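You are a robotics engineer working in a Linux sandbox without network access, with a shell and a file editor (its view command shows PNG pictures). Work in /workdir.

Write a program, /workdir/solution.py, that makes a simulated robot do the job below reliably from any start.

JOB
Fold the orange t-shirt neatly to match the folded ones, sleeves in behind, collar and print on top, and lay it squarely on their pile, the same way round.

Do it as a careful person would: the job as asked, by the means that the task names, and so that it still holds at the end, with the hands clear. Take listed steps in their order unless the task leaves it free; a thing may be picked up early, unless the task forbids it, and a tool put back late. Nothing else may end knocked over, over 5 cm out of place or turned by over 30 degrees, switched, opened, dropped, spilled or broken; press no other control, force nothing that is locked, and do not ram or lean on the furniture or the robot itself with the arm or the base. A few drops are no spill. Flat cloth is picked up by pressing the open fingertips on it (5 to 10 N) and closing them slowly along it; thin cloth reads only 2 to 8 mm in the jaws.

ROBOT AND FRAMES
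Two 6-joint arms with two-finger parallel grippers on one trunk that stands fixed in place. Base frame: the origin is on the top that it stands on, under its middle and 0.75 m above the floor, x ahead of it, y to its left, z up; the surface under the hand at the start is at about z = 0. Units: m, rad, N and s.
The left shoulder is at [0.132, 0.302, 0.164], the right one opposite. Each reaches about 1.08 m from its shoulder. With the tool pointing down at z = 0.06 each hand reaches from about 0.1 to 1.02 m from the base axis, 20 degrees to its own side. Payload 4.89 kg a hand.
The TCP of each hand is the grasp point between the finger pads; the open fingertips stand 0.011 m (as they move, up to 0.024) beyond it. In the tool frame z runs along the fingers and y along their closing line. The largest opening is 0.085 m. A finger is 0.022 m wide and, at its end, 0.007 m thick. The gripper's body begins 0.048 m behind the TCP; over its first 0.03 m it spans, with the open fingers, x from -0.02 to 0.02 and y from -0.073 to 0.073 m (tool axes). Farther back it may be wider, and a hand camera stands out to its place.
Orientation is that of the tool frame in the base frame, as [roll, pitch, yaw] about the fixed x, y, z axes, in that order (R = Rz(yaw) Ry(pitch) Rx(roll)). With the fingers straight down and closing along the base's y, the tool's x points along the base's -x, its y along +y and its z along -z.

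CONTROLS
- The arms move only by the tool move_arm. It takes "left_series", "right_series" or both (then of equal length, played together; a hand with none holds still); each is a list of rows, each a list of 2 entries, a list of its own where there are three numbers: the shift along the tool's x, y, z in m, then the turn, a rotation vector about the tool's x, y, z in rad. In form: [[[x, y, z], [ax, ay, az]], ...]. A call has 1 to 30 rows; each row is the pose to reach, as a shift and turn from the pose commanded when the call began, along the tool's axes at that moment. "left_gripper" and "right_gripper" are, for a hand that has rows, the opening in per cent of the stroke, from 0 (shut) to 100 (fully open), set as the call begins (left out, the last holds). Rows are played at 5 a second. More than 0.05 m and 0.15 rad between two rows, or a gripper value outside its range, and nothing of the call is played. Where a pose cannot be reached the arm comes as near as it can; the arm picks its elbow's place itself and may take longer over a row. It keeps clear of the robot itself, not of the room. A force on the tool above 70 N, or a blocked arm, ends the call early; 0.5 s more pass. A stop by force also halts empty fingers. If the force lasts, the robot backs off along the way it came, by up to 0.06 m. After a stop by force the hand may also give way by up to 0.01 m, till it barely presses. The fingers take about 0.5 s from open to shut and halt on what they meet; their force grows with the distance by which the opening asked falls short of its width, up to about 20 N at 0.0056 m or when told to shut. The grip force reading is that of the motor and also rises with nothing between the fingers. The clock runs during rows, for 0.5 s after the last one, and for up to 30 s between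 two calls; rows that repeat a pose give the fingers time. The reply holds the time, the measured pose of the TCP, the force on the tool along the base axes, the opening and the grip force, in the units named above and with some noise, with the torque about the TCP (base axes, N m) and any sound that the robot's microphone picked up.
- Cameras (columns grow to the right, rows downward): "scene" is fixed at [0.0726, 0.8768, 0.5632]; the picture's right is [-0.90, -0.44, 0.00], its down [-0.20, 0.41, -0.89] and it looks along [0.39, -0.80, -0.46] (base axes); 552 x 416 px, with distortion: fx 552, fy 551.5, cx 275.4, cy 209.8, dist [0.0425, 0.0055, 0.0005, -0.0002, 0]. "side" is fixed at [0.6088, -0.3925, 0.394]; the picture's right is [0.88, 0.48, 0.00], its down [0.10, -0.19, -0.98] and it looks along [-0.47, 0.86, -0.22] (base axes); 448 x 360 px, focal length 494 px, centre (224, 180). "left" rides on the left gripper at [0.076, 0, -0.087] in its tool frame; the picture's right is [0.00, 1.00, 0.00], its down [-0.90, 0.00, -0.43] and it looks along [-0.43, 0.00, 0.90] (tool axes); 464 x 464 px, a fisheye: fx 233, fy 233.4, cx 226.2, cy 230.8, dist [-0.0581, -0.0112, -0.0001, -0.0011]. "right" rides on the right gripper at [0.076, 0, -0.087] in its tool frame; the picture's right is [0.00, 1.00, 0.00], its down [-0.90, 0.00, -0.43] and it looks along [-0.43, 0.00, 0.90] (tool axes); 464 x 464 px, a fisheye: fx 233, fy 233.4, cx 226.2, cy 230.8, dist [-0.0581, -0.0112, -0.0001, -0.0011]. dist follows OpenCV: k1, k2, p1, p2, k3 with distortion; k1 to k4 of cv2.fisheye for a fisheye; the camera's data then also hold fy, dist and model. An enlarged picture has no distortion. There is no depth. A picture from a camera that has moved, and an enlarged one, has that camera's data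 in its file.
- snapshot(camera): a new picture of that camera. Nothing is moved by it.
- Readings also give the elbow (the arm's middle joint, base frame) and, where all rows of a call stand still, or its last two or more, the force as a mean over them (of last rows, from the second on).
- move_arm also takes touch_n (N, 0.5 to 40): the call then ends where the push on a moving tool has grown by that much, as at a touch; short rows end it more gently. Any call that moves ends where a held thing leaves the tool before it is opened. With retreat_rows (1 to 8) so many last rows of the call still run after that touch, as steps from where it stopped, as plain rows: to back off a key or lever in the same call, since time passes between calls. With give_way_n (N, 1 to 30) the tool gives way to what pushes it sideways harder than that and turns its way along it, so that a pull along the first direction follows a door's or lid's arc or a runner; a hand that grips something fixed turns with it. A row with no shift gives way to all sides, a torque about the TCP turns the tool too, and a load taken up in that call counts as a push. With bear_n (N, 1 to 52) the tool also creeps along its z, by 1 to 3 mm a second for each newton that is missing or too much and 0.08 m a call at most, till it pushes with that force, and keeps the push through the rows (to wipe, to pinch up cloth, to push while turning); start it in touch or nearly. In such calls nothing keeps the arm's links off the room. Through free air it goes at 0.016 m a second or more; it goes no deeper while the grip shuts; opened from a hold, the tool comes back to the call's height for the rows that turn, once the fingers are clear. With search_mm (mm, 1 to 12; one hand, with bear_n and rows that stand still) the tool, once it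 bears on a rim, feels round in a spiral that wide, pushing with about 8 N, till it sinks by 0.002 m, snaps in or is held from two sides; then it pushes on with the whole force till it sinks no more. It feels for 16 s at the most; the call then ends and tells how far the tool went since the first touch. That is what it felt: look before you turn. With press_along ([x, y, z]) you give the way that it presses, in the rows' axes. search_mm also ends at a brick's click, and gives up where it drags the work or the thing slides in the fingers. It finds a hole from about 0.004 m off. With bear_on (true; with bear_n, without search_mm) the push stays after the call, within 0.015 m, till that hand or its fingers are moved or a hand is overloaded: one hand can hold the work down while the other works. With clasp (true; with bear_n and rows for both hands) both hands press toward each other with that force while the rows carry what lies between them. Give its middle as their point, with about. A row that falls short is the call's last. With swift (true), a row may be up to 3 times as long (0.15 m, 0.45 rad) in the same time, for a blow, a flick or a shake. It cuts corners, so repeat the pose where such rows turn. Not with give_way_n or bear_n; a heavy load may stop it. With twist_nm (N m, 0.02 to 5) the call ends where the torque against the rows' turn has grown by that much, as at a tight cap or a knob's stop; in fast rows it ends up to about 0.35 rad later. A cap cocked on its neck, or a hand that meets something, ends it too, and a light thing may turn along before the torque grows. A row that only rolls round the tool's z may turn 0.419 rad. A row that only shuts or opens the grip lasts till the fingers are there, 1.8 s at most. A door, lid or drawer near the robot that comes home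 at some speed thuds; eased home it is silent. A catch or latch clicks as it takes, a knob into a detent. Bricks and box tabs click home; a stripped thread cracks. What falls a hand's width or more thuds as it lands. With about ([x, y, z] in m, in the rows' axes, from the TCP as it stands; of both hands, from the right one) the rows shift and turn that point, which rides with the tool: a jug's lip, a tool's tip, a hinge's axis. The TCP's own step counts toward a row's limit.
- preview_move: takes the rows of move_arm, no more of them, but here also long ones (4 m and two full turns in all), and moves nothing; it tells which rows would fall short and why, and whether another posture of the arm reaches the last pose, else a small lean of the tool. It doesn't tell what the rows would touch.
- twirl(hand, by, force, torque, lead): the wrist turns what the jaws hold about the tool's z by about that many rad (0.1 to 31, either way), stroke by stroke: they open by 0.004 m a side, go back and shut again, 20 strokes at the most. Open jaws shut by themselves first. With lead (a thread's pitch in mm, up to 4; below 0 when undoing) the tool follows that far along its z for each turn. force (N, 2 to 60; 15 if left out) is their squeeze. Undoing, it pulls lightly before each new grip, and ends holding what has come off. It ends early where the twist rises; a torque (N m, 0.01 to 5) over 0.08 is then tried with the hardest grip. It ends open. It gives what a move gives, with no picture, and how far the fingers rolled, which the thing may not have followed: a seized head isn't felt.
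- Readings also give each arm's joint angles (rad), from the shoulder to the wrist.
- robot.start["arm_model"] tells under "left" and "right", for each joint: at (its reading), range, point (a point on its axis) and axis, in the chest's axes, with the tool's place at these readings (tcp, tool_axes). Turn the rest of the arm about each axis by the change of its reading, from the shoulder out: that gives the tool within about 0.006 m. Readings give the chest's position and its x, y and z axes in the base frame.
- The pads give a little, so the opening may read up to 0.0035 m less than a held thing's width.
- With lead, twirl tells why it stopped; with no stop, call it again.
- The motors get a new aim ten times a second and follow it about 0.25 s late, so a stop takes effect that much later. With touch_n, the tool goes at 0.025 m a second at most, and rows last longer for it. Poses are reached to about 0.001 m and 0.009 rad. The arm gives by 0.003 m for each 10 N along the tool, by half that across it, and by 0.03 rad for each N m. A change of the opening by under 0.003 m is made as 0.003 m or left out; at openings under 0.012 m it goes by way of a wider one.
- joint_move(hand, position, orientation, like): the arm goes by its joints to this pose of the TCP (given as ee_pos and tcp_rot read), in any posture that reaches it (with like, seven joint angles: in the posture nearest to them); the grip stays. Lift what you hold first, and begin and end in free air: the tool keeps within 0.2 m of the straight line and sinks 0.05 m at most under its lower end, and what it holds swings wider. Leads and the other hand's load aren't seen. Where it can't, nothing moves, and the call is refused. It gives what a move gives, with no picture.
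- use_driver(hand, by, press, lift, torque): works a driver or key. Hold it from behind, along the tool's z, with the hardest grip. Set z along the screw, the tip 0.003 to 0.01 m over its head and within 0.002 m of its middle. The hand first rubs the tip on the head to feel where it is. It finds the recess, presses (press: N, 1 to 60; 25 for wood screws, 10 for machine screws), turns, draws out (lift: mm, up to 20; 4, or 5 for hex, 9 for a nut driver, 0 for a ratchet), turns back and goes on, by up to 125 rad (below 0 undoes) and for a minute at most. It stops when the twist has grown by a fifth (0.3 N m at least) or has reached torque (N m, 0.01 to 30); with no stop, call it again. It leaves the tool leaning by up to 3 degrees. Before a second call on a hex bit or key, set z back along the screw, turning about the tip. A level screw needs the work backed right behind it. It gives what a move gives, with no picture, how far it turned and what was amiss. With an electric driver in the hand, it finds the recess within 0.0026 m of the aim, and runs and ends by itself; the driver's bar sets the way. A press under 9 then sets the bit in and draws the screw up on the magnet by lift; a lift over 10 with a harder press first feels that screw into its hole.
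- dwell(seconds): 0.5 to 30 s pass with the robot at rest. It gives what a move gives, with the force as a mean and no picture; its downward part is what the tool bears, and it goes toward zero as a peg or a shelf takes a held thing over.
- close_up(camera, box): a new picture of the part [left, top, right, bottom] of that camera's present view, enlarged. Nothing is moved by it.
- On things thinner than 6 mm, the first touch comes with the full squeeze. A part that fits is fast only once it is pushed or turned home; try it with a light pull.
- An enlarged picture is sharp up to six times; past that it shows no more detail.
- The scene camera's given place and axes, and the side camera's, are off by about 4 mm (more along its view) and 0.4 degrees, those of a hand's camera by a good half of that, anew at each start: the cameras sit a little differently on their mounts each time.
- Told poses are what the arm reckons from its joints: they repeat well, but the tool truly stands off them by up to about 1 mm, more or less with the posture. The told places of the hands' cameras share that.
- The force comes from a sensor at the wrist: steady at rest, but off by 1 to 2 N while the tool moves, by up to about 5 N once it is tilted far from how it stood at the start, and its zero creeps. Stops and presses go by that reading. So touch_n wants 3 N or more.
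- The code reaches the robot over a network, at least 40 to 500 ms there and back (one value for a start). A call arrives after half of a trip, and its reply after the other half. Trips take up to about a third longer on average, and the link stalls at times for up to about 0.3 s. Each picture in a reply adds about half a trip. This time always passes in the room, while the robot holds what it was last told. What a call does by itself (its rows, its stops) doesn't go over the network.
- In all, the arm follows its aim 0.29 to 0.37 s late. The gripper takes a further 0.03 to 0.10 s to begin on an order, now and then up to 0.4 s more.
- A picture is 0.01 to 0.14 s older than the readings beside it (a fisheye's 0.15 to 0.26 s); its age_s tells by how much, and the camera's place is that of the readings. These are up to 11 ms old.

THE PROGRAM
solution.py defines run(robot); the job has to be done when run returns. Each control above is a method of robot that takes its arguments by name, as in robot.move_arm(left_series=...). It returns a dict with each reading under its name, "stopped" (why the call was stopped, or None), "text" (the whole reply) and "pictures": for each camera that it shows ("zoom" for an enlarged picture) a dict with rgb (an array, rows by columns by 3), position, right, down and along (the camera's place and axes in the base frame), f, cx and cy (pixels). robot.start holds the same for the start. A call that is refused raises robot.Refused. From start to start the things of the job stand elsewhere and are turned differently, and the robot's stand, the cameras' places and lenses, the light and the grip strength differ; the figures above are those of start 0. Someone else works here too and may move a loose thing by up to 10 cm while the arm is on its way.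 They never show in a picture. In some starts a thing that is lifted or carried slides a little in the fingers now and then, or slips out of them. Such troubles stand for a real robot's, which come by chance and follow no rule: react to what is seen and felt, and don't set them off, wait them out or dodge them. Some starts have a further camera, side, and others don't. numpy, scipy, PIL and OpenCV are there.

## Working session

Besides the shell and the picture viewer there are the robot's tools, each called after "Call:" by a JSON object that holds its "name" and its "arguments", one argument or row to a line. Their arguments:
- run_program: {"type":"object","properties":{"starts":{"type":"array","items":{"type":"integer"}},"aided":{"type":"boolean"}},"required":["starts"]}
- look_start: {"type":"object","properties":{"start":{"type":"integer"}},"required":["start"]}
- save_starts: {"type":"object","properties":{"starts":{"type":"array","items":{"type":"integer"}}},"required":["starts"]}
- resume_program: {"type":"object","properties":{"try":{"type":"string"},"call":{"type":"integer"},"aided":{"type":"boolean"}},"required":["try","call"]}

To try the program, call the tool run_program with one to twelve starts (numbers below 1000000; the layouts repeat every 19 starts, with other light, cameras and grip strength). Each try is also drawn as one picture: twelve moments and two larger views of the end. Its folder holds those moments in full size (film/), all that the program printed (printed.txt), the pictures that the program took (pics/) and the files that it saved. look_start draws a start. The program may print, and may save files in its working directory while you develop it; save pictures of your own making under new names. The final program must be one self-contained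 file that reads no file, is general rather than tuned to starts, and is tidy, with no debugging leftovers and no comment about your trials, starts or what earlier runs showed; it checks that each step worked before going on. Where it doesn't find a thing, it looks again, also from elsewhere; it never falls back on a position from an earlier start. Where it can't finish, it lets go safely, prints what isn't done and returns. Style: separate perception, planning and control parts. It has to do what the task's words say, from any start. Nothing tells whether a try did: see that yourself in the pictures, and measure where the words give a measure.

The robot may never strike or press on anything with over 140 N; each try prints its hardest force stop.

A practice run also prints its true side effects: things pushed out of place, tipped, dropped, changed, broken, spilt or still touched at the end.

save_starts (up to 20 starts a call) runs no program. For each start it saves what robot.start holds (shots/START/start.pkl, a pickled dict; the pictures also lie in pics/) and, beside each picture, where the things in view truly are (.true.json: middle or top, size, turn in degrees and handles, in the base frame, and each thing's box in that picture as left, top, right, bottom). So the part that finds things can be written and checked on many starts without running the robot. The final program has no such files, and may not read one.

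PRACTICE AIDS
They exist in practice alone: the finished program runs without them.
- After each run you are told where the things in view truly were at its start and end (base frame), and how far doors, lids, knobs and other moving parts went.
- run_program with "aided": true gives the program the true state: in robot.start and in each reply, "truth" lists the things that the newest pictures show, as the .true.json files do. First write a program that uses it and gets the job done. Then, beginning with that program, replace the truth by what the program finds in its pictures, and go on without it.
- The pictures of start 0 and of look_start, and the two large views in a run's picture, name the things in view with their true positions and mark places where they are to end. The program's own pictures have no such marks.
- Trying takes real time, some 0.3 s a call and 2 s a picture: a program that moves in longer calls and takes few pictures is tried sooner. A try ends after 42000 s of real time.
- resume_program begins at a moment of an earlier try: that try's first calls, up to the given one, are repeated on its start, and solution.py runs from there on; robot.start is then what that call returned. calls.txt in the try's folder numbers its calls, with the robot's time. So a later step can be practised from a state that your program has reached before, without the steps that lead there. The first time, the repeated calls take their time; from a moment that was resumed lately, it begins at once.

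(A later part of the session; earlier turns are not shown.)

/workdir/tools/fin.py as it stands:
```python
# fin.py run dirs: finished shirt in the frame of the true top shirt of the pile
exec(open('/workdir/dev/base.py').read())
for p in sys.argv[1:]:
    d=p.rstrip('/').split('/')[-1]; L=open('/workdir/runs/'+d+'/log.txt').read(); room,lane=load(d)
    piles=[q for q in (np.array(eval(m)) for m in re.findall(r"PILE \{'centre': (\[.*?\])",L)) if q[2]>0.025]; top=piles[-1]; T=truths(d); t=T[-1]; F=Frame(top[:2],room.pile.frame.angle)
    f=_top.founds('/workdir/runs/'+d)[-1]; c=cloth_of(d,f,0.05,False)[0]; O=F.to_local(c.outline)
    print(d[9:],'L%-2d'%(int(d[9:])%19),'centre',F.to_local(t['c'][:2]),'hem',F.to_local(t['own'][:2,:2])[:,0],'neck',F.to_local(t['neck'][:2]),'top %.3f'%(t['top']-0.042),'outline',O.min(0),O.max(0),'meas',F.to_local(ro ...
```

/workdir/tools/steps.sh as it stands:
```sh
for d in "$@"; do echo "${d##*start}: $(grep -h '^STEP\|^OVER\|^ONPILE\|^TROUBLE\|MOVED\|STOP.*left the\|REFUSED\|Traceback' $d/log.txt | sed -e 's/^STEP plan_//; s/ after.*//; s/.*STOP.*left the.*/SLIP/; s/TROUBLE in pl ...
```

Call:
{"name": "run_program", "arguments": {
  "starts": [342,344,345,349,350,353,354,355,356,357,358,359],
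  "aided": true
}}

```text
start 342: the program ran to its end; ended at 239 s after 99 calls; force stops 0; side effects: none; picture: runs/045_start342/film.png
truly, at the start (base frame, m): orange t-shirt middle [0.285, 0.34, 0.034], its own corners (two of the hem, then the upper outer ends) [[0.365, 0.335, 0.001], [0.293, 0.332, 0.001], [0.243, 0.441, 0.001], [0.331, 0.273, 0.001]], the middle of its top edge [0.206, 0.361, 0.01], 18% lying open; window handle middle [0.779, 0.006, 0.377], turned to 0.0 degrees (shut 0.0, open 90.0)
truly, at the end (base frame, m): orange t-shirt middle [0.111, -0.226, 0.054], its own corners (two of the hem, then the upper outer ends) [[0.208, -0.222, 0.055], [0.191, -0.278, 0.052], [0.104, -0.309, 0.047], [0.116, -0.232, 0.048]], the middle of its top edge [0.213, -0.254, 0.055], 27% lying open; folded orange t-shirt middle [0.115, -0.224, 0.031], turned -111.0 degrees; folded orange t-shirt middle [0.121, -0.223, 0.01], turned -112.0 degrees; red plug middle [0.212, -0.441, 0.007], turned 90.0 degrees; red plug middle [0.212, -0.483, 0.007], turned 90.0 degrees
truly, parts that move: window handle turns from 0 (shut) to 90 (open) degrees: 0 at the start, 0 to 0 on the way, 0 at the end; window sash turns from 0 (shut) to 80 (open) degrees: 0 at the start, 0 to 0 on the way, 0 at the end; synthesizer tune knob turns from 0 (shut) to 270 (open) degrees: 135 at the start, 135 to 135 on the way, 135 at the end; synthesizer speed knob turns from 0 (shut) to 270 (open) degrees: 135 at the start, 135 to 135 on the way, 135 at the end
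5799 s real, t=238

start 344: the program ran to its end; ended at 262 s after 106 calls; force stops 0; side effects: none; picture: runs/045_start344/film.png
truly, at the start (base frame, m): orange t-shirt middle [0.333, 0.105, 0.034], its own corners (two of the hem, then the upper outer ends) [[0.399, 0.06, 0.001], [0.335, 0.094, 0.001], [0.349, 0.213, 0.001], [0.338, 0.024, 0.001]], the middle of its top edge [0.275, 0.164, 0.009], 18% lying open
truly, at the end (base frame, m): orange t-shirt middle [-0.235, -0.024, 0.055], its own corners (two of the hem, then the upper outer ends) [[-0.137, -0.052, 0.054], [-0.155, -0.081, 0.055], [-0.239, -0.036, 0.051], [-0.233, 0.01, 0.065]], the middle of its top edge [-0.143, -0.058, 0.053], 26% lying open; folded orange t-shirt middle [-0.232, -0.031, 0.031], turned -117.0 degrees; folded orange t-shirt middle [-0.223, -0.032, 0.01], turned -118.0 degrees; red plug middle [-0.304, -0.32, 0.007], turned 45.0 degrees; red plug middle [-0.333, -0.35, 0.007], turned 45.0 degrees
truly, parts that move: window handle turns from 0 (shut) to 90 (open) degrees: 0 at the start, 0 to 0 on the way, 0 at the end; window sash turns from 0 (shut) to 80 (open) degrees: 0 at the start, 0 to 0 on the way, 0 at the end
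5910 s real, t=262

start 345: the program ran to its end; ended at 368 s after 120 calls; force stops 0; side effects: none; picture: runs/045_start345/film.png
truly, at the start (base frame, m): orange t-shirt middle [0.36, 0.197, 0.034], its own corners (two of the hem, then the upper outer ends) [[0.409, 0.135, 0.001], [0.359, 0.186, 0.001], [0.407, 0.296, 0.001], [0.34, 0.118, 0.001]], the middle of its top edge [0.322, 0.27, 0.01], 18% lying open; window handle middle [0.414, -0.334, 0.377], turned to 0.0 degrees (shut 0.0, open 90.0)
truly, at the end (base frame, m): orange t-shirt middle [-0.219, -0.021, 0.053], its own corners (two of the hem, then the upper outer ends) [[-0.123, -0.057, 0.051], [-0.151, -0.105, 0.055], [-0.26, -0.048, 0.05], [-0.197, -0.033, 0.055]], the middle of its top edge [-0.16, -0.095, 0.054], 27% lying open; folded orange t-shirt middle [-0.223, -0.031, 0.031], turned -139.0 degrees; folded orange t-shirt middle [-0.22, -0.037, 0.01], turned -140.0 degrees; red plug middle [-0.304, -0.249, 0.007], turned 45.0 degrees; red plug middle [-0.333, -0.279, 0.007], turned 45.0 degrees; green plug middle [-0.362, -0.308, 0.007], turned 45.0 degrees; red patch lead middle [-0.227, -0.356, 0.003]; green plug middle [-0.392, -0.337, 0.007], turned 45.0 degrees; green patch lead middle [-0.285, -0.414, 0.003]
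truly, parts that move: window handle turns from 0 (shut) to 90 (open) degrees: 0 at the start, 0 to 0 on the way, 0 at the end; window sash turns from 0 (shut) to 80 (open) degrees: 0 at the start, 0 to 0 on the way, 0 at the end; synthesizer tune knob turns from 0 (shut) to 270 (open) degrees: 135 at the start, 135 to 135 on the way, 135 at the end; synthesizer speed knob turns from 0 (shut) to 270 (open) degrees: 135 at the start, 135 to 135 on the way, 135 at the end; synthesizer decay knob turns from 0 (shut) to 270 (open) degrees: 135 at the start, 135 to 135 on the way, 135 at the end
Not done: the shirt does not lie squarely on the pile.
7540 s real, t=368

start 349: the program ran to its end; ended at 322 s after 112 calls; force stops 0; side effects: none; picture: runs/045_start349/film.png
truly, at the start (base frame, m): orange t-shirt middle [0.245, 0.155, 0.034], its own corners (two of the hem, then the upper outer ends) [[0.301, 0.099, 0.001], [0.245, 0.144, 0.001], [0.28, 0.259, 0.001], [0.235, 0.075, 0.001]], the middle of its top edge [0.198, 0.224, 0.01], 18% lying open
truly, at the end (base frame, m): orange t-shirt middle [-0.293, -0.046, 0.055], its own corners (two of the hem, then the upper outer ends) [[-0.196, -0.038, 0.051], [-0.21, -0.074, 0.057], [-0.297, -0.083, 0.05], [-0.326, 0.005, 0.055]], the middle of its top edge [-0.189, -0.071, 0.061], 27% lying open; folded orange t-shirt middle [-0.286, -0.051, 0.031], turned -102.0 degrees; folded orange t-shirt middle [-0.282, -0.053, 0.01], turned -104.0 degrees; red plug middle [-0.374, -0.32, 0.007], turned 45.0 degrees; red plug middle [-0.404, -0.35, 0.007], turned 45.0 degrees; green plug middle [-0.433, -0.379, 0.007], turned 45.0 degrees
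truly, parts that move: window handle turns from 0 (shut) to 90 (open) degrees: 0 at the start, 0 to 0 on the way, 0 at the end; window sash turns from 0 (shut) to 80 (open) degrees: 0 at the start, 0 to 0 on the way, 0 at the end
6821 s real, t=322

start 350: the program ran to its end; ended at 259 s after 110 calls; force stops 0; side effects: none; picture: runs/045_start350/film.png
truly, at the start (base frame, m): orange t-shirt middle [0.34, 0.191, 0.034], its own corners (two of the hem, then the upper outer ends) [[0.389, 0.128, 0.001], [0.34, 0.18, 0.001], [0.389, 0.289, 0.001], [0.32, 0.112, 0.001]], the middle of its top edge [0.304, 0.265, 0.009], 18% lying open; window handle middle [0.414, -0.405, 0.377], turned to 0.0 degrees (shut 0.0, open 90.0)
truly, at the end (base frame, m): orange t-shirt middle [-0.204, -0.08, 0.055], its own corners (two of the hem, then the upper outer ends) [[-0.095, -0.082, 0.044], [-0.166, -0.145, 0.052], [-0.254, -0.141, 0.058], [-0.203, -0.076, 0.061]], the middle of its top edge [-0.116, -0.135, 0.052], 25% lying open; folded orange t-shirt middle [-0.206, -0.097, 0.031], turned -134.0 degrees; folded orange t-shirt middle [-0.198, -0.102, 0.01], turned -135.0 degrees; red plug middle [-0.304, -0.32, 0.007], turned 45.0 degrees; red plug middle [-0.333, -0.35, 0.007], turned 45.0 degrees; red patch lead middle [-0.227, -0.427, 0.003]; green plug middle [-0.362, -0.379, 0.007], turned 45.0 degrees
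truly, parts that move: window handle turns from 0 (shut) to 90 (open) degrees: 0 at the start, 0 to 0 on the way, 0 at the end; window sash turns from 0 (shut) to 80 (open) degrees: 0 at the start, 0 to 0 on the way, 0 at the end; synthesizer tune knob turns from 0 (shut) to 270 (open) degrees: 135 at the start, 135 to 135 on the way, 135 at the end; synthesizer speed knob turns from 0 (shut) to 270 (open) degrees: 135 at the start, 135 to 135 on the way, 135 at the end
6189 s real, t=258

start 353: the program ran to its end; ended at 272 s after 106 calls; force stops 0; side effects: none; picture: runs/045_start353/film.png
truly, at the start (base frame, m): orange t-shirt middle [0.32, 0.118, 0.034], its own corners (two of the hem, then the upper outer ends) [[0.361, 0.05, 0.001], [0.318, 0.107, 0.001], [0.379, 0.21, 0.001], [0.291, 0.042, 0.001]], the middle of its top edge [0.292, 0.196, 0.01], 18% lying open
truly, at the end (base frame, m): orange t-shirt middle [-0.251, -0.059, 0.054], its own corners (two of the hem, then the upper outer ends) [[-0.163, -0.063, 0.054], [-0.185, -0.115, 0.051], [-0.234, -0.093, 0.054], [-0.252, -0.092, 0.05]], the middle of its top edge [-0.158, -0.109, 0.043], 26% lying open; folded orange t-shirt middle [-0.237, -0.07, 0.031], turned -128.0 degrees; folded orange t-shirt middle [-0.226, -0.072, 0.01], turned -130.0 degrees; red plug middle [-0.304, -0.32, 0.007], turned 45.0 degrees; window handle middle [0.414, -0.405, 0.377], turned to 0.0 degrees (shut 0.0, open 90.0); red plug middle [-0.333, -0.35, 0.007], turned 45.0 degrees; red patch lead middle [-0.227, -0.427, 0.003]; green plug middle [-0.362, -0.379, 0.007], turned 45.0 degrees
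truly, parts that move: window handle turns from 0 (shut) to 90 (open) degrees: 0 at the start, 0 to 0 on the way, 0 at the end; window sash turns from 0 (shut) to 80 (open) degrees: 0 at the start, 0 to 0 on the way, 0 at the end; synthesizer tune knob turns from 0 (shut) to 270 (open) degrees: 135 at the start, 135 to 135 on the way, 135 at the end; synthesizer speed knob turns from 0 (shut) to 270 (open) degrees: 135 at the start, 135 to 135 on the way, 135 at the end
6160 s real, t=272

start 354: the program ran to its end; ended at 252 s after 101 calls; force stops 0; side effects: none; picture: runs/045_start354/film.png
truly, at the start (base frame, m): orange t-shirt middle [0.449, 0.492, 0.034], its own corners (two of the hem, then the upper outer ends) [[0.526, 0.512, 0.001], [0.459, 0.487, 0.001], [0.378, 0.575, 0.001], [0.514, 0.442, 0.001]], the middle of its top edge [0.367, 0.487, 0.01], 18% lying open; folded orange t-shirt middle [0.185, -0.069, 0.031], turned -89.0 degrees; folded orange t-shirt middle [0.193, -0.067, 0.01], turned -90.0 degrees
truly, at the end (base frame, m): orange t-shirt middle [0.189, -0.078, 0.054], its own corners (two of the hem, then the upper outer ends) [[0.278, -0.058, 0.054], [0.282, -0.103, 0.049], [0.202, -0.163, 0.055], [0.199, -0.091, 0.049]], the middle of its top edge [0.288, -0.069, 0.07], 27% lying open; folded orange t-shirt middle [0.182, -0.069, 0.031], turned -88.0 degrees; folded orange t-shirt middle [0.193, -0.067, 0.01], turned -90.0 degrees; red plug middle [0.262, -0.291, 0.007], turned 90.0 degrees; red plug middle [0.262, -0.333, 0.007], turned 90.0 degrees; red patch lead middle [0.391, -0.312, 0.003]; green plug middle [0.262, -0.374, 0.007], turned 90.0 degrees; green plug middle [0.262, -0.416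, 0.007], turned 90.0 degrees
truly, parts that move: window handle turns from 0 (shut) to 90 (open) degrees: 0 at the start, 0 to 0 on the way, 0 at the end; synthesizer tune knob turns from 0 (shut) to 270 (open) degrees: 135 at the start, 135 to 135 on the way, 135 at the end; window sash turns from 0 (shut) to 80 (open) degrees: 0 at the start, 0 to 0 on the way, 0 at the end; synthesizer speed knob turns from 0 (shut) to 270 (open) degrees: 135 at the start, 135 to 135 on the way, 135 at the end
5380 s real, t=252

start 355: the program ran to its end; ended at 246 s after 94 calls; force stops 0; side effects: none; picture: runs/045_start355/film.png
truly, at the start (base frame, m): orange t-shirt middle [0.273, 0.338, 0.034], its own corners (two of the hem, then the upper outer ends) [[0.346, 0.368, 0.001], [0.283, 0.334, 0.001], [0.19, 0.41, 0.001], [0.344, 0.298, 0.001]], the middle of its top edge [0.192, 0.321, 0.01], 18% lying open; window handle middle [0.779, 0.006, 0.377], turned to 0.0 degrees (shut 0.0, open 90.0)
truly, at the end (base frame, m): orange t-shirt middle [0.135, -0.205, 0.055], its own corners (two of the hem, then the upper outer ends) [[0.23, -0.192, 0.052], [0.221, -0.23, 0.057], [0.129, -0.264, 0.053], [0.145, -0.24, 0.05]], the middle of its top edge [0.236, -0.231, 0.058], 26% lying open; folded orange t-shirt middle [0.127, -0.204, 0.031], turned -108.0 degrees; folded orange t-shirt middle [0.14, -0.206, 0.01], turned -112.0 degrees; red plug middle [0.212, -0.441, 0.007], turned 90.0 degrees; red plug middle [0.212, -0.483, 0.007], turned 90.0 degrees
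truly, parts that move: window handle turns from 0 (shut) to 90 (open) degrees: 0 at the start, 0 to 0 on the way, 0 at the end; window sash turns from 0 (shut) to 80 (open) degrees: 0 at the start, 0 to 0 on the way, 0 at the end; synthesizer tune knob turns from 0 (shut) to 270 (open) degrees: 135 at the start, 135 to 135 on the way, 135 at the end; synthesizer speed knob turns from 0 (shut) to 270 (open) degrees: 135 at the start, 135 to 135 on the way, 135 at the end
5889 s real, t=245

start 356: the program ran to its end; ended at 279 s after 106 calls; force stops 0; side effects: none; picture: runs/045_start356/film.png
truly, at the start (base frame, m): orange t-shirt middle [0.335, 0.188, 0.034], its own corners (two of the hem, then the upper outer ends) [[0.392, 0.133, 0.001], [0.335, 0.177, 0.001], [0.368, 0.293, 0.001], [0.326, 0.108, 0.001]], the middle of its top edge [0.287, 0.256, 0.01], 18% lying open
truly, at the end (base frame, m): orange t-shirt middle [-0.24, -0.028, 0.055], its own corners (two of the hem, then the upper outer ends) [[-0.169, -0.047, 0.052], [-0.167, -0.075, 0.055], [-0.255, -0.083, 0.051], [-0.251, -0.046, 0.053]], the middle of its top edge [-0.149, -0.088, 0.043], 26% lying open; folded orange t-shirt middle [-0.235, -0.04, 0.031], turned -125.0 degrees; folded orange t-shirt middle [-0.222, -0.04, 0.01], turned -126.0 degrees; red plug middle [-0.304, -0.32, 0.007], turned 45.0 degrees; red plug middle [-0.333, -0.35, 0.007], turned 45.0 degrees
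truly, parts that move: window handle turns from 0 (shut) to 90 (open) degrees: 0 at the start, 0 to 0 on the way, 0 at the end; window sash turns from 0 (shut) to 80 (open) degrees: 0 at the start, 0 to 0 on the way, 0 at the end; synthesizer tune knob turns from 0 (shut) to 270 (open) degrees: 135 at the start, 135 to 135 on the way, 135 at the end
6066 s real, t=279

start 357: the program ran to its end; ended at 328 s after 118 calls; force stops 0; side effects: none; picture: runs/045_start357/film.png
truly, at the start (base frame, m): orange t-shirt middle [0.347, 0.184, 0.034], its own corners (two of the hem, then the upper outer ends) [[0.399, 0.123, 0.001], [0.347, 0.173, 0.001], [0.39, 0.284, 0.001], [0.331, 0.104, 0.001]], the middle of its top edge [0.306, 0.256, 0.01], 18% lying open; window handle middle [0.414, -0.334, 0.377], turned to 0.0 degrees (shut 0.0, open 90.0)
truly, at the end (base frame, m): orange t-shirt middle [-0.196, -0.039, 0.054], its own corners (two of the hem, then the upper outer ends) [[-0.123, -0.088, 0.051], [-0.151, -0.104, 0.054], [-0.244, -0.091, 0.051], [-0.186, -0.058, 0.054]], the middle of its top edge [-0.14, -0.126, 0.048], 26% lying open; folded orange t-shirt middle [-0.198, -0.056, 0.031], turned -144.0 degrees; folded orange t-shirt middle [-0.197, -0.065, 0.01], turned -146.0 degrees
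truly, parts that move: window handle turns from 0 (shut) to 90 (open) degrees: 0 at the start, 0 to 0 on the way, 0 at the end; window sash turns from 0 (shut) to 80 (open) degrees: 0 at the start, 0 to 0 on the way, 0 at the end; synthesizer tune knob turns from 0 (shut) to 270 (open) degrees: 135 at the start, 135 to 135 on the way, 135 at the end; synthesizer speed knob turns from 0 (shut) to 270 (open) degrees: 135 at the start, 135 to 135 on the way, 135 at the end; synthesizer decay knob turns from 0 (shut) to 270 (open) degrees: 135 at the start, 135 to 135 on the way, 135 at the end
7084 s real, t=328

start 358: the program ran to its end; ended at 396 s after 177 calls; force stops 0; side effects: none; picture: runs/045_start358/film.png
truly, at the start (base frame, m): orange t-shirt middle [0.318, 0.357, 0.034], its own corners (two of the hem, then the upper outer ends) [[0.397, 0.371, 0.001], [0.327, 0.351, 0.001], [0.253, 0.445, 0.001], [0.379, 0.303, 0.001]], the middle of its top edge [0.236, 0.358, 0.01], 18% lying open; window handle middle [0.779, 0.006, 0.377], turned to 0.0 degrees (shut 0.0, open 90.0)
truly, at the end (base frame, m): orange t-shirt middle [0.126, -0.185, 0.055], its own corners (two of the hem, then the upper outer ends) [[0.202, -0.115, 0.051], [0.222, -0.168, 0.049], [0.182, -0.233, 0.069], [0.075, -0.134, 0.052]], the middle of its top edge [0.223, -0.176, 0.068], 27% lying open; folded orange t-shirt middle [0.121, -0.184, 0.031], turned -77.0 degrees; folded orange t-shirt middle [0.136, -0.174, 0.01], turned -78.0 degrees; synthesizer level knob middle [0.308, -0.814, 0.064], turned to 135.0 degrees (shut 0.0, open 270.0); synthesizer decay knob middle [0.308, -0.758, 0.064], turned to 135.0 degrees (shut 0.0, open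 270.0); red plug middle [0.212, -0.441, 0.007], turned 90.0 degrees; synthesizer speed knob middle [0.308, -0.702, 0.064], turned to 135.0 degrees (shut 0.0, open 270.0); red plug middle [0.212, -0.483, 0.007], turned 90.0 degrees; patch synthesizer middle [0.252, -0.73, 0.029], turned -90.0 degrees
truly, parts that move: window handle turns from 0 (shut) to 90 (open) degrees: 0 at the start, 0 to 0 on the way, 0 at the end; window sash turns from 0 (shut) to 80 (open) degrees: 0 at the start, 0 to 0 on the way, 0 at the end; synthesizer level knob turns from 0 (shut) to 270 (open) degrees: 135 at the start, 135 to 135 on the way, 135 at the end; synthesizer decay knob turns from 0 (shut) to 270 (open) degrees: 135 at the start, 135 to 135 on the way, 135 at the end; synthesizer speed knob turns from 0 (shut) to 270 (open) degrees: 135 at the start, 135 to 135 on the way, 135 at the end; synthesizer tune knob turns from 0 (shut) to 270 (open) degrees: 135 at the start, 135 to 135 on the way, 135 at the end
8179 s real, t=395

start 359: the program ran to its end; ended at 296 s after 107 calls; force stops 0; side effects: none; picture: runs/045_start359/film.png
truly, at the start (base frame, m): orange t-shirt middle [0.318, 0.128, 0.034], its own corners (two of the hem, then the upper outer ends) [[0.391, 0.096, 0.001], [0.323, 0.118, 0.001], [0.313, 0.237, 0.001], [0.338, 0.049, 0.001]], the middle of its top edge [0.25, 0.175, 0.01], 18% lying open
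truly, at the end (base frame, m): orange t-shirt middle [-0.272, -0.057, 0.054], its own corners (two of the hem, then the upper outer ends) [[-0.186, -0.07, 0.052], [-0.2, -0.104, 0.055], [-0.279, -0.111, 0.051], [-0.271, -0.087, 0.05]], the middle of its top edge [-0.181, -0.109, 0.05], 25% lying open; folded orange t-shirt middle [-0.273, -0.051, 0.031], turned -117.0 degrees; folded orange t-shirt middle [-0.26, -0.054, 0.01], turned -118.0 degrees; red plug middle [-0.374, -0.32, 0.007], turned 45.0 degrees; red plug middle [-0.404, -0.35, 0.007], turned 45.0 degrees
truly, parts that move: window handle turns from 0 (shut) to 90 (open) degrees: 0 at the start, 0 to 0 on the way, 0 at the end; window sash turns from 0 (shut) to 80 (open) degrees: 0 at the start, 0 to 0 on the way, 0 at the end
6060 s real, t=295
```

```bash
cd /workdir; export OMP_NUM_THREADS=1 OPENBLAS_NUM_THREADS=1; bash tools/steps.sh runs/045_* | cut -c1-250; python tools/fin.py runs/045_*; for d in runs/045_*; do echo $d; grep "^TAIL\|^STEER\|^COLLAR\|^OVER\|^ONPILE" $d/log.txt | tr '\n' ';' | cut -c1-600; echo; done; cat tools/pick.py | head -30; ls runs/045_start342 runs/045_start342/film
```

```text
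342: std;tow;ONPILE [0.001, 0.004];smoothing;OVER 0.011 side 3 at [-0.079, -0.099];
344: draw_out;corner_lift;hem_lift;hem_lift;side_fold;side_fold;half_fold;tow;ONPILE [-0.001, -0.01];smoothing;OVER 0.005 side 1 at [0.078, 0.092];
345: std;tow;tow;ONPILE [0.009, -0.009];smoothing;OVER 0.032 side 1 at [0.068, 0.121];NOROOM;
349: draw_out;corner_lift;hem_lift;hem_lift;side_fold;side_fold;half_fold;tow;ONPILE [-0.002, -0.005];smoothing;OVER 0.015 side 1 at [0.036, 0.102];
350: std;tow;tow;ONPILE [0.002, -0.004];smoothing;OVER 0.011 side 1 at [0.054, 0.099];
353: std;tow;tow;ONPILE [0.005, -0.005];smoothing;OVER 0.014 side 2 at [-0.118, 0.056];
354: std;tow;ONPILE [0.016, -0.001];smoothing;OVER 0.017 side 3 at [0.014, -0.106];
355: std;tow;ONPILE [0.01, 0.003];smoothing;OVER 0.012 side 0 at [0.127, -0.042];
356: std;tow;tow;ONPILE [0.009, -0.007];smoothing;OVER 0.011 side 1 at [0.084, 0.1];
357: std;tow;tow;ONPILE [-0.006, -0.009];smoothing;OVER 0.017 side 1 at [0.08, 0.107];
358: std;corner_lift;corner_lift;corner_lift;hem_lift;side_fold;side_fold;half_fold;tow;MOVED?;tow;ONPILE [0.003, 0.0];smoothing;OVER 0.019 side 1 at [0.039, 0.107];
359: std;tow;ONPILE [0.008, -0.003];smoothing;OVER 0.010 side 3 at [0.079, -0.099];
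342 L0  centre [-0.003 -0.003] hem [0.087 0.09 ] neck [0.102 0.005] top 0.043 outline [-0.111 -0.098] [0.115 0.097] meas [-0.006  0.   ] drag 0.000
344 L2  centre [-0.006  0.005] hem [0.095 0.091] neck [0.092 0.014] top 0.037 outline [-0.109 -0.086] [0.107 0.094] meas [-0.006  0.002] drag 0.000
345 L3  centre [-0.005  0.01 ] hem [0.086 0.103] neck [0.09  0.004] top 0.032 outline [-0.12  -0.087] [0.114 0.122] meas [-0.008  0.001] drag 0.000
349 L7  centre [-0.008  0.004] hem [0.086 0.079] neck [ 0.099 -0.001] top 0.035 outline [-0.11  -0.092] [0.107 0.105] meas [-0.006  0.002] drag 0.000
350 L8  centre [-0.01   0.014] hem [0.071 0.062] neck [0.092 0.033] top 0.033 outline [-0.114 -0.088] [0.102 0.102] meas [-0.004  0.003] drag 0.000
353 L11 centre [-0.018  0.   ] hem [0.054 0.069] neck [0.086 0.017] top 0.031 outline [-0.128 -0.101] [0.11 0.1 ] meas [-0.009 -0.   ] drag 0.000
354 L12 centre [ 0.007 -0.009] hem [0.096 0.099] neck [ 0.106 -0.004] top 0.031 outline [-0.105 -0.11 ] [0.124 0.097] meas [-0.003 -0.004] drag 0.003
355 L13 centre [0.008 0.002] hem [0.093 0.097] neck [0.112 0.01 ] top 0.035 outline [-0.105 -0.094] [0.13 0.1 ] meas [0.003 0.   ] drag 0.008
356 L14 centre [-0.011  0.007] hem [0.059 0.076] neck [0.098 0.008] top 0.035 outline [-0.122 -0.088] [0.117 0.103] meas [-0.008  0.003] drag 0.001
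357 L15 centre [-0.013  0.012] hem [0.07  0.066] neck [0.091 0.006] top 0.034 outline [-0.116 -0.081] [0.106 0.112] meas [-0.004  0.005] drag 0.000
358 L16 centre [ 0.005 -0.002] hem [0.095 0.102] neck [ 0.101 -0.017] top 0.046 outline [-0.107 -0.097] [0.119 0.106] meas [ 0.001 -0.001] drag 0.007
359 L17 centre [ 0.004 -0.005] hem [0.087 0.089] neck [ 0.108 -0.012] top 0.038 outline [-0.108 -0.098] [0.122 0.087] meas [0.001 0.001] drag 0.004
runs/045_start342
COLLAR 0.436;TAIL -0.021 true hem [0.201, 0.003] [0.213, -0.053] neck [0.227, -0.019];STEER 0.013 turn 4 aside 0.006;TAIL -0.006 true hem [0.169, 0.013] [0.155, -0.04] neck [0.175, -0.014];STEER 0.011 turn 3 aside 0.005;ONPILE [0.001, 0.004];OVER 0.011 side 3 at [-0.079, -0.099];

runs/045_start344
COLLAR 0.438;TAIL -0.018 true hem [0.217, 0.0] [0.208, -0.041] neck [0.22, -0.012];STEER 0.011 turn 3 aside 0.005;TAIL -0.004 true hem [0.174, 0.008] [0.165, -0.028] neck [0.165, 0.002];STEER 0.009 turn 3 aside 0.004;ONPILE [-0.001, -0.01];OVER 0.005 side 1 at [0.078, 0.092];

runs/045_start345
COLLAR 0.438;TAIL -0.027 true hem [0.22, 0.015] [0.222, -0.034] neck [0.218, -0.035];STEER 0.016 turn 5 aside 0.007;TAIL -0.006 true hem [0.17, 0.038] [0.179, -0.013] neck [0.164, -0.013];STEER 0.014 turn 4 aside 0.006;ONPILE [0.009, -0.009];OVER 0.032 side 1 at [0.068, 0.121];

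runs/045_start349
COLLAR 0.441;TAIL -0.053 true hem [0.214, -0.023] [0.194, -0.062] neck [0.223, -0.059];STEER 0.032 turn 9 aside 0.015;TAIL -0.017 true hem [0.167, 0.006] [0.156, -0.024] neck [0.174, -0.025];STEER 0.029 turn 9 aside 0.013;ONPILE [-0.002, -0.005];OVER 0.015 side 1 at [0.036, 0.102];

runs/045_start350
COLLAR 0.435;TAIL -0.040 true hem [0.192, 0.01] [0.181, -0.07] neck [0.22, -0.047];STEER 0.024 turn 7 aside 0.011;TAIL 0.011 true hem [0.165, 0.052] [0.149, -0.02] neck [0.186, 0.002];STEER 0.008 turn 2 aside 0.004;ONPILE [0.002, -0.004];OVER 0.011 side 1 at [0.054, 0.099];

runs/045_start353
COLLAR 0.434;TAIL 0.004 true hem [0.191, 0.041] [0.195, -0.01] neck [0.226, 0.01];STEER -0.002 turn -1 aside 0.001;TAIL 0.009 true hem [0.159, 0.045] [0.168, -0.008] neck [0.18, 0.013];STEER -0.007 turn -2 aside 0.003;ONPILE [0.005, -0.005];OVER 0.014 side 2 at [-0.118, 0.056];

runs/045_start354
COLLAR 0.436;TAIL -0.009 true hem [0.227, 0.003] [0.219, -0.054] neck [0.244, -0.014];STEER 0.006 turn 2 aside 0.003;TAIL -0.007 true hem [0.176, 0.003] [0.17, -0.035] neck [0.195, -0.011];STEER 0.008 turn 2 aside 0.004;ONPILE [0.016, -0.001];OVER 0.017 side 3 at [0.014, -0.106];

runs/045_start355
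COLLAR 0.435;TAIL -0.030 true hem [0.205, 0.007] [0.212, -0.04] neck [0.232, -0.024];STEER 0.018 turn 5 aside 0.008;TAIL -0.010 true hem [0.165, 0.031] [0.163, -0.014] neck [0.18, -0.003];STEER 0.017 turn 5 aside 0.008;ONPILE [0.01, 0.003];OVER 0.012 side 0 at [0.127, -0.042];

runs/045_start356
COLLAR 0.440;TAIL -0.005 true hem [0.18, 0.015] [0.196, -0.01] neck [0.23, -0.007];STEER 0.003 turn 1 aside 0.001;TAIL 0.003 true hem [0.143, 0.021] [0.154, -0.003] neck [0.16, -0.004];STEER 0.000 turn 0 aside 0.000;ONPILE [0.009, -0.007];OVER 0.011 side 1 at [0.084, 0.1];

runs/045_start357
COLLAR 0.434;TAIL -0.038 true hem [0.212, -0.002] [0.199, -0.032] neck [0.234, -0.042];STEER 0.023 turn 7 aside 0.010;TAIL 0.007 true hem [0.162, 0.037] [0.163, 0.012] neck [0.182, 0.004];STEER 0.010 turn 3 aside 0.004;ONPILE [-0.006, -0.009];OVER 0.017 side 1 at [0.08, 0.107];

runs/045_start358
COLLAR 0.425;COLLAR 0.433;TAIL -0.003 true hem [0.211, 0.035] [0.225, -0.021] neck [0.231, -0.036];STEER 0.002 turn 1 aside 0.001;TAIL 0.006 true hem [0.159, 0.044] [0.174, -0.01] neck [0.183, -0.027];STEER -0.002 turn -1 aside 0.001;ONPILE [0.003, 0.0];OVER 0.019 side 1 at [0.039, 0.107];

runs/045_start359
COLLAR 0.438;TAIL -0.009 true hem [0.203, 0.015] [0.209, -0.028] neck [0.226, -0.018];STEER 0.005 turn 2 aside 0.003;TAIL -0.001 true hem [0.156, 0.024] [0.164, -0.018] neck [0.175, -0.006];STEER 0.004 turn 1 aside 0.002;ONPILE [0.008, -0.003];OVER 0.010 side 3 at [0.079, -0.099];

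# pick.py px dirs... : last flat, last narrow, packet and final picture of each run -> viz/a.png
import sys,re,cv2,numpy as np
sys.path.insert(0,'/workdir/tools')
from top import top,founds,montage
w=int(sys.argv[1]); ims=[]
for d in sys.argv[2:]:
    L=open(d+'/log.txt').read().split('\n'); F={f['v']:f for f in founds(d)}; last=None; prev=None; pick={}
    for l in L:
        m=re.match(r'FOUND v(\d+)',l)
        if m:
            v=int(m[1])
            if last=='plan_hem_lift' : pick[0]=v
            if last=='plan_side_fold': pick[1]=v
            if last=='plan_half_fold': pick[2]=v
            if last=='plan_tow': pick[3]=v
            last=None
        if l.startswith('STEP'): last=l.split()[1]
    for k in range(4):
        f=F.get(pick.get(k))
        if f is None: ims.append(np.zeros((w,w,3),np.uint8)); continue
        im=top(f['png'],f['c'],max(0.16,f['span']/2+0.01),f['z'],w,f['ang'])
        cv2.putText(im,'%s v%d #%d'%(d.split('start')[-1],f['v'],f['call']),(3,14),0,0.5,(0,255,255),1); ims.append(im)
cv2.imwrite('/workdir/viz/a.png',montage(ims,4,w))
runs/045_start342:
calls.txt
film
film.png
log.txt
pics
printed.txt
room.pkl
solution.py
v01.png
v02.png
v03.png
v04.png
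v05.png
v06.png
v07.png
v08.png
v09.png
v10.png
v11.png

runs/045_start342/film:
00_0s.png
01_12s.png
02_59s.png
03_73s.png
04_88s.png
05_110s.png
06_134s.png
07_150s.png
08_171s.png
09_196s.png
10_221s.png
11_239s.png
```

```bash
cd /workdir; export OMP_NUM_THREADS=1 OPENBLAS_NUM_THREADS=1; python tools/pick.py 380 runs/045_*
```

```text
(no output)
```

View /workdir/viz/a.png

```text
read_image /workdir/viz/a.png failed: ret.returncode=1, ret.stderr=b'convert: the picture is 1520x4560 pixels; each side may be at most 4096\n'
```

```bash
cd /workdir; export OMP_NUM_THREADS=1 OPENBLAS_NUM_THREADS=1; cat tools/big.py; python tools/big.py 400 4 $(for d in runs/045_*; do echo $d; done)
```

```text
# big.py px cols run:v,v ... : top-down crops in the pile's frame with its rectangle -> viz/a.png
exec(open('/workdir/dev/base.py').read())
w,cols=int(sys.argv[1]),int(sys.argv[2]); ims=[]; HALF=float(os.environ.get("HALF",0.16))
for a in sys.argv[3:]:
    d,sel=a.split(':'); room,_=load(d); F=_top.founds('/workdir/runs/'+d); P=room.pile
    want=[v for p in sel.split(',') for v in range(int(p.split('-')[0]),int(p.split('-')[-1])+1)] if sel else [F[-1]['v']]
    for f in F:
        if f['v'] in want:
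            im=_top.top(f['png'],P.frame.origin,HALF,0.045,w,P.frame.angle); h=P.size/2*w/HALF/2
            cv2.rectangle(im,(int(w/2-h[1]),int(w/2-h[0])),(int(w/2+h[1]),int(w/2+h[0])),(255,255,0),1)
            cv2.putText(im,'%s v%d'%(d[:3]+' '+d[9:],f['v']),(3,14),0,0.5,(0,255,255),1); ims.append(im)
cv2.imwrite('/workdir/viz/a.png',montage(ims,cols,w))Traceback (most recent call last):
  File "/workdir/tools/big.py", line 5, in <module>
    d,sel=a.split(':'); room,_=load(d); F=_top.founds('/workdir/runs/'+d); P=room.pile
    ^^^^^
ValueError: not enough values to unpack (expected 2, got 1)
```

```bash
cd /workdir; export OMP_NUM_THREADS=1 OPENBLAS_NUM_THREADS=1; python tools/big.py 400 4 $(for d in runs/045_*; do echo $(basename $d):; done)
```

```text
(no output)
```

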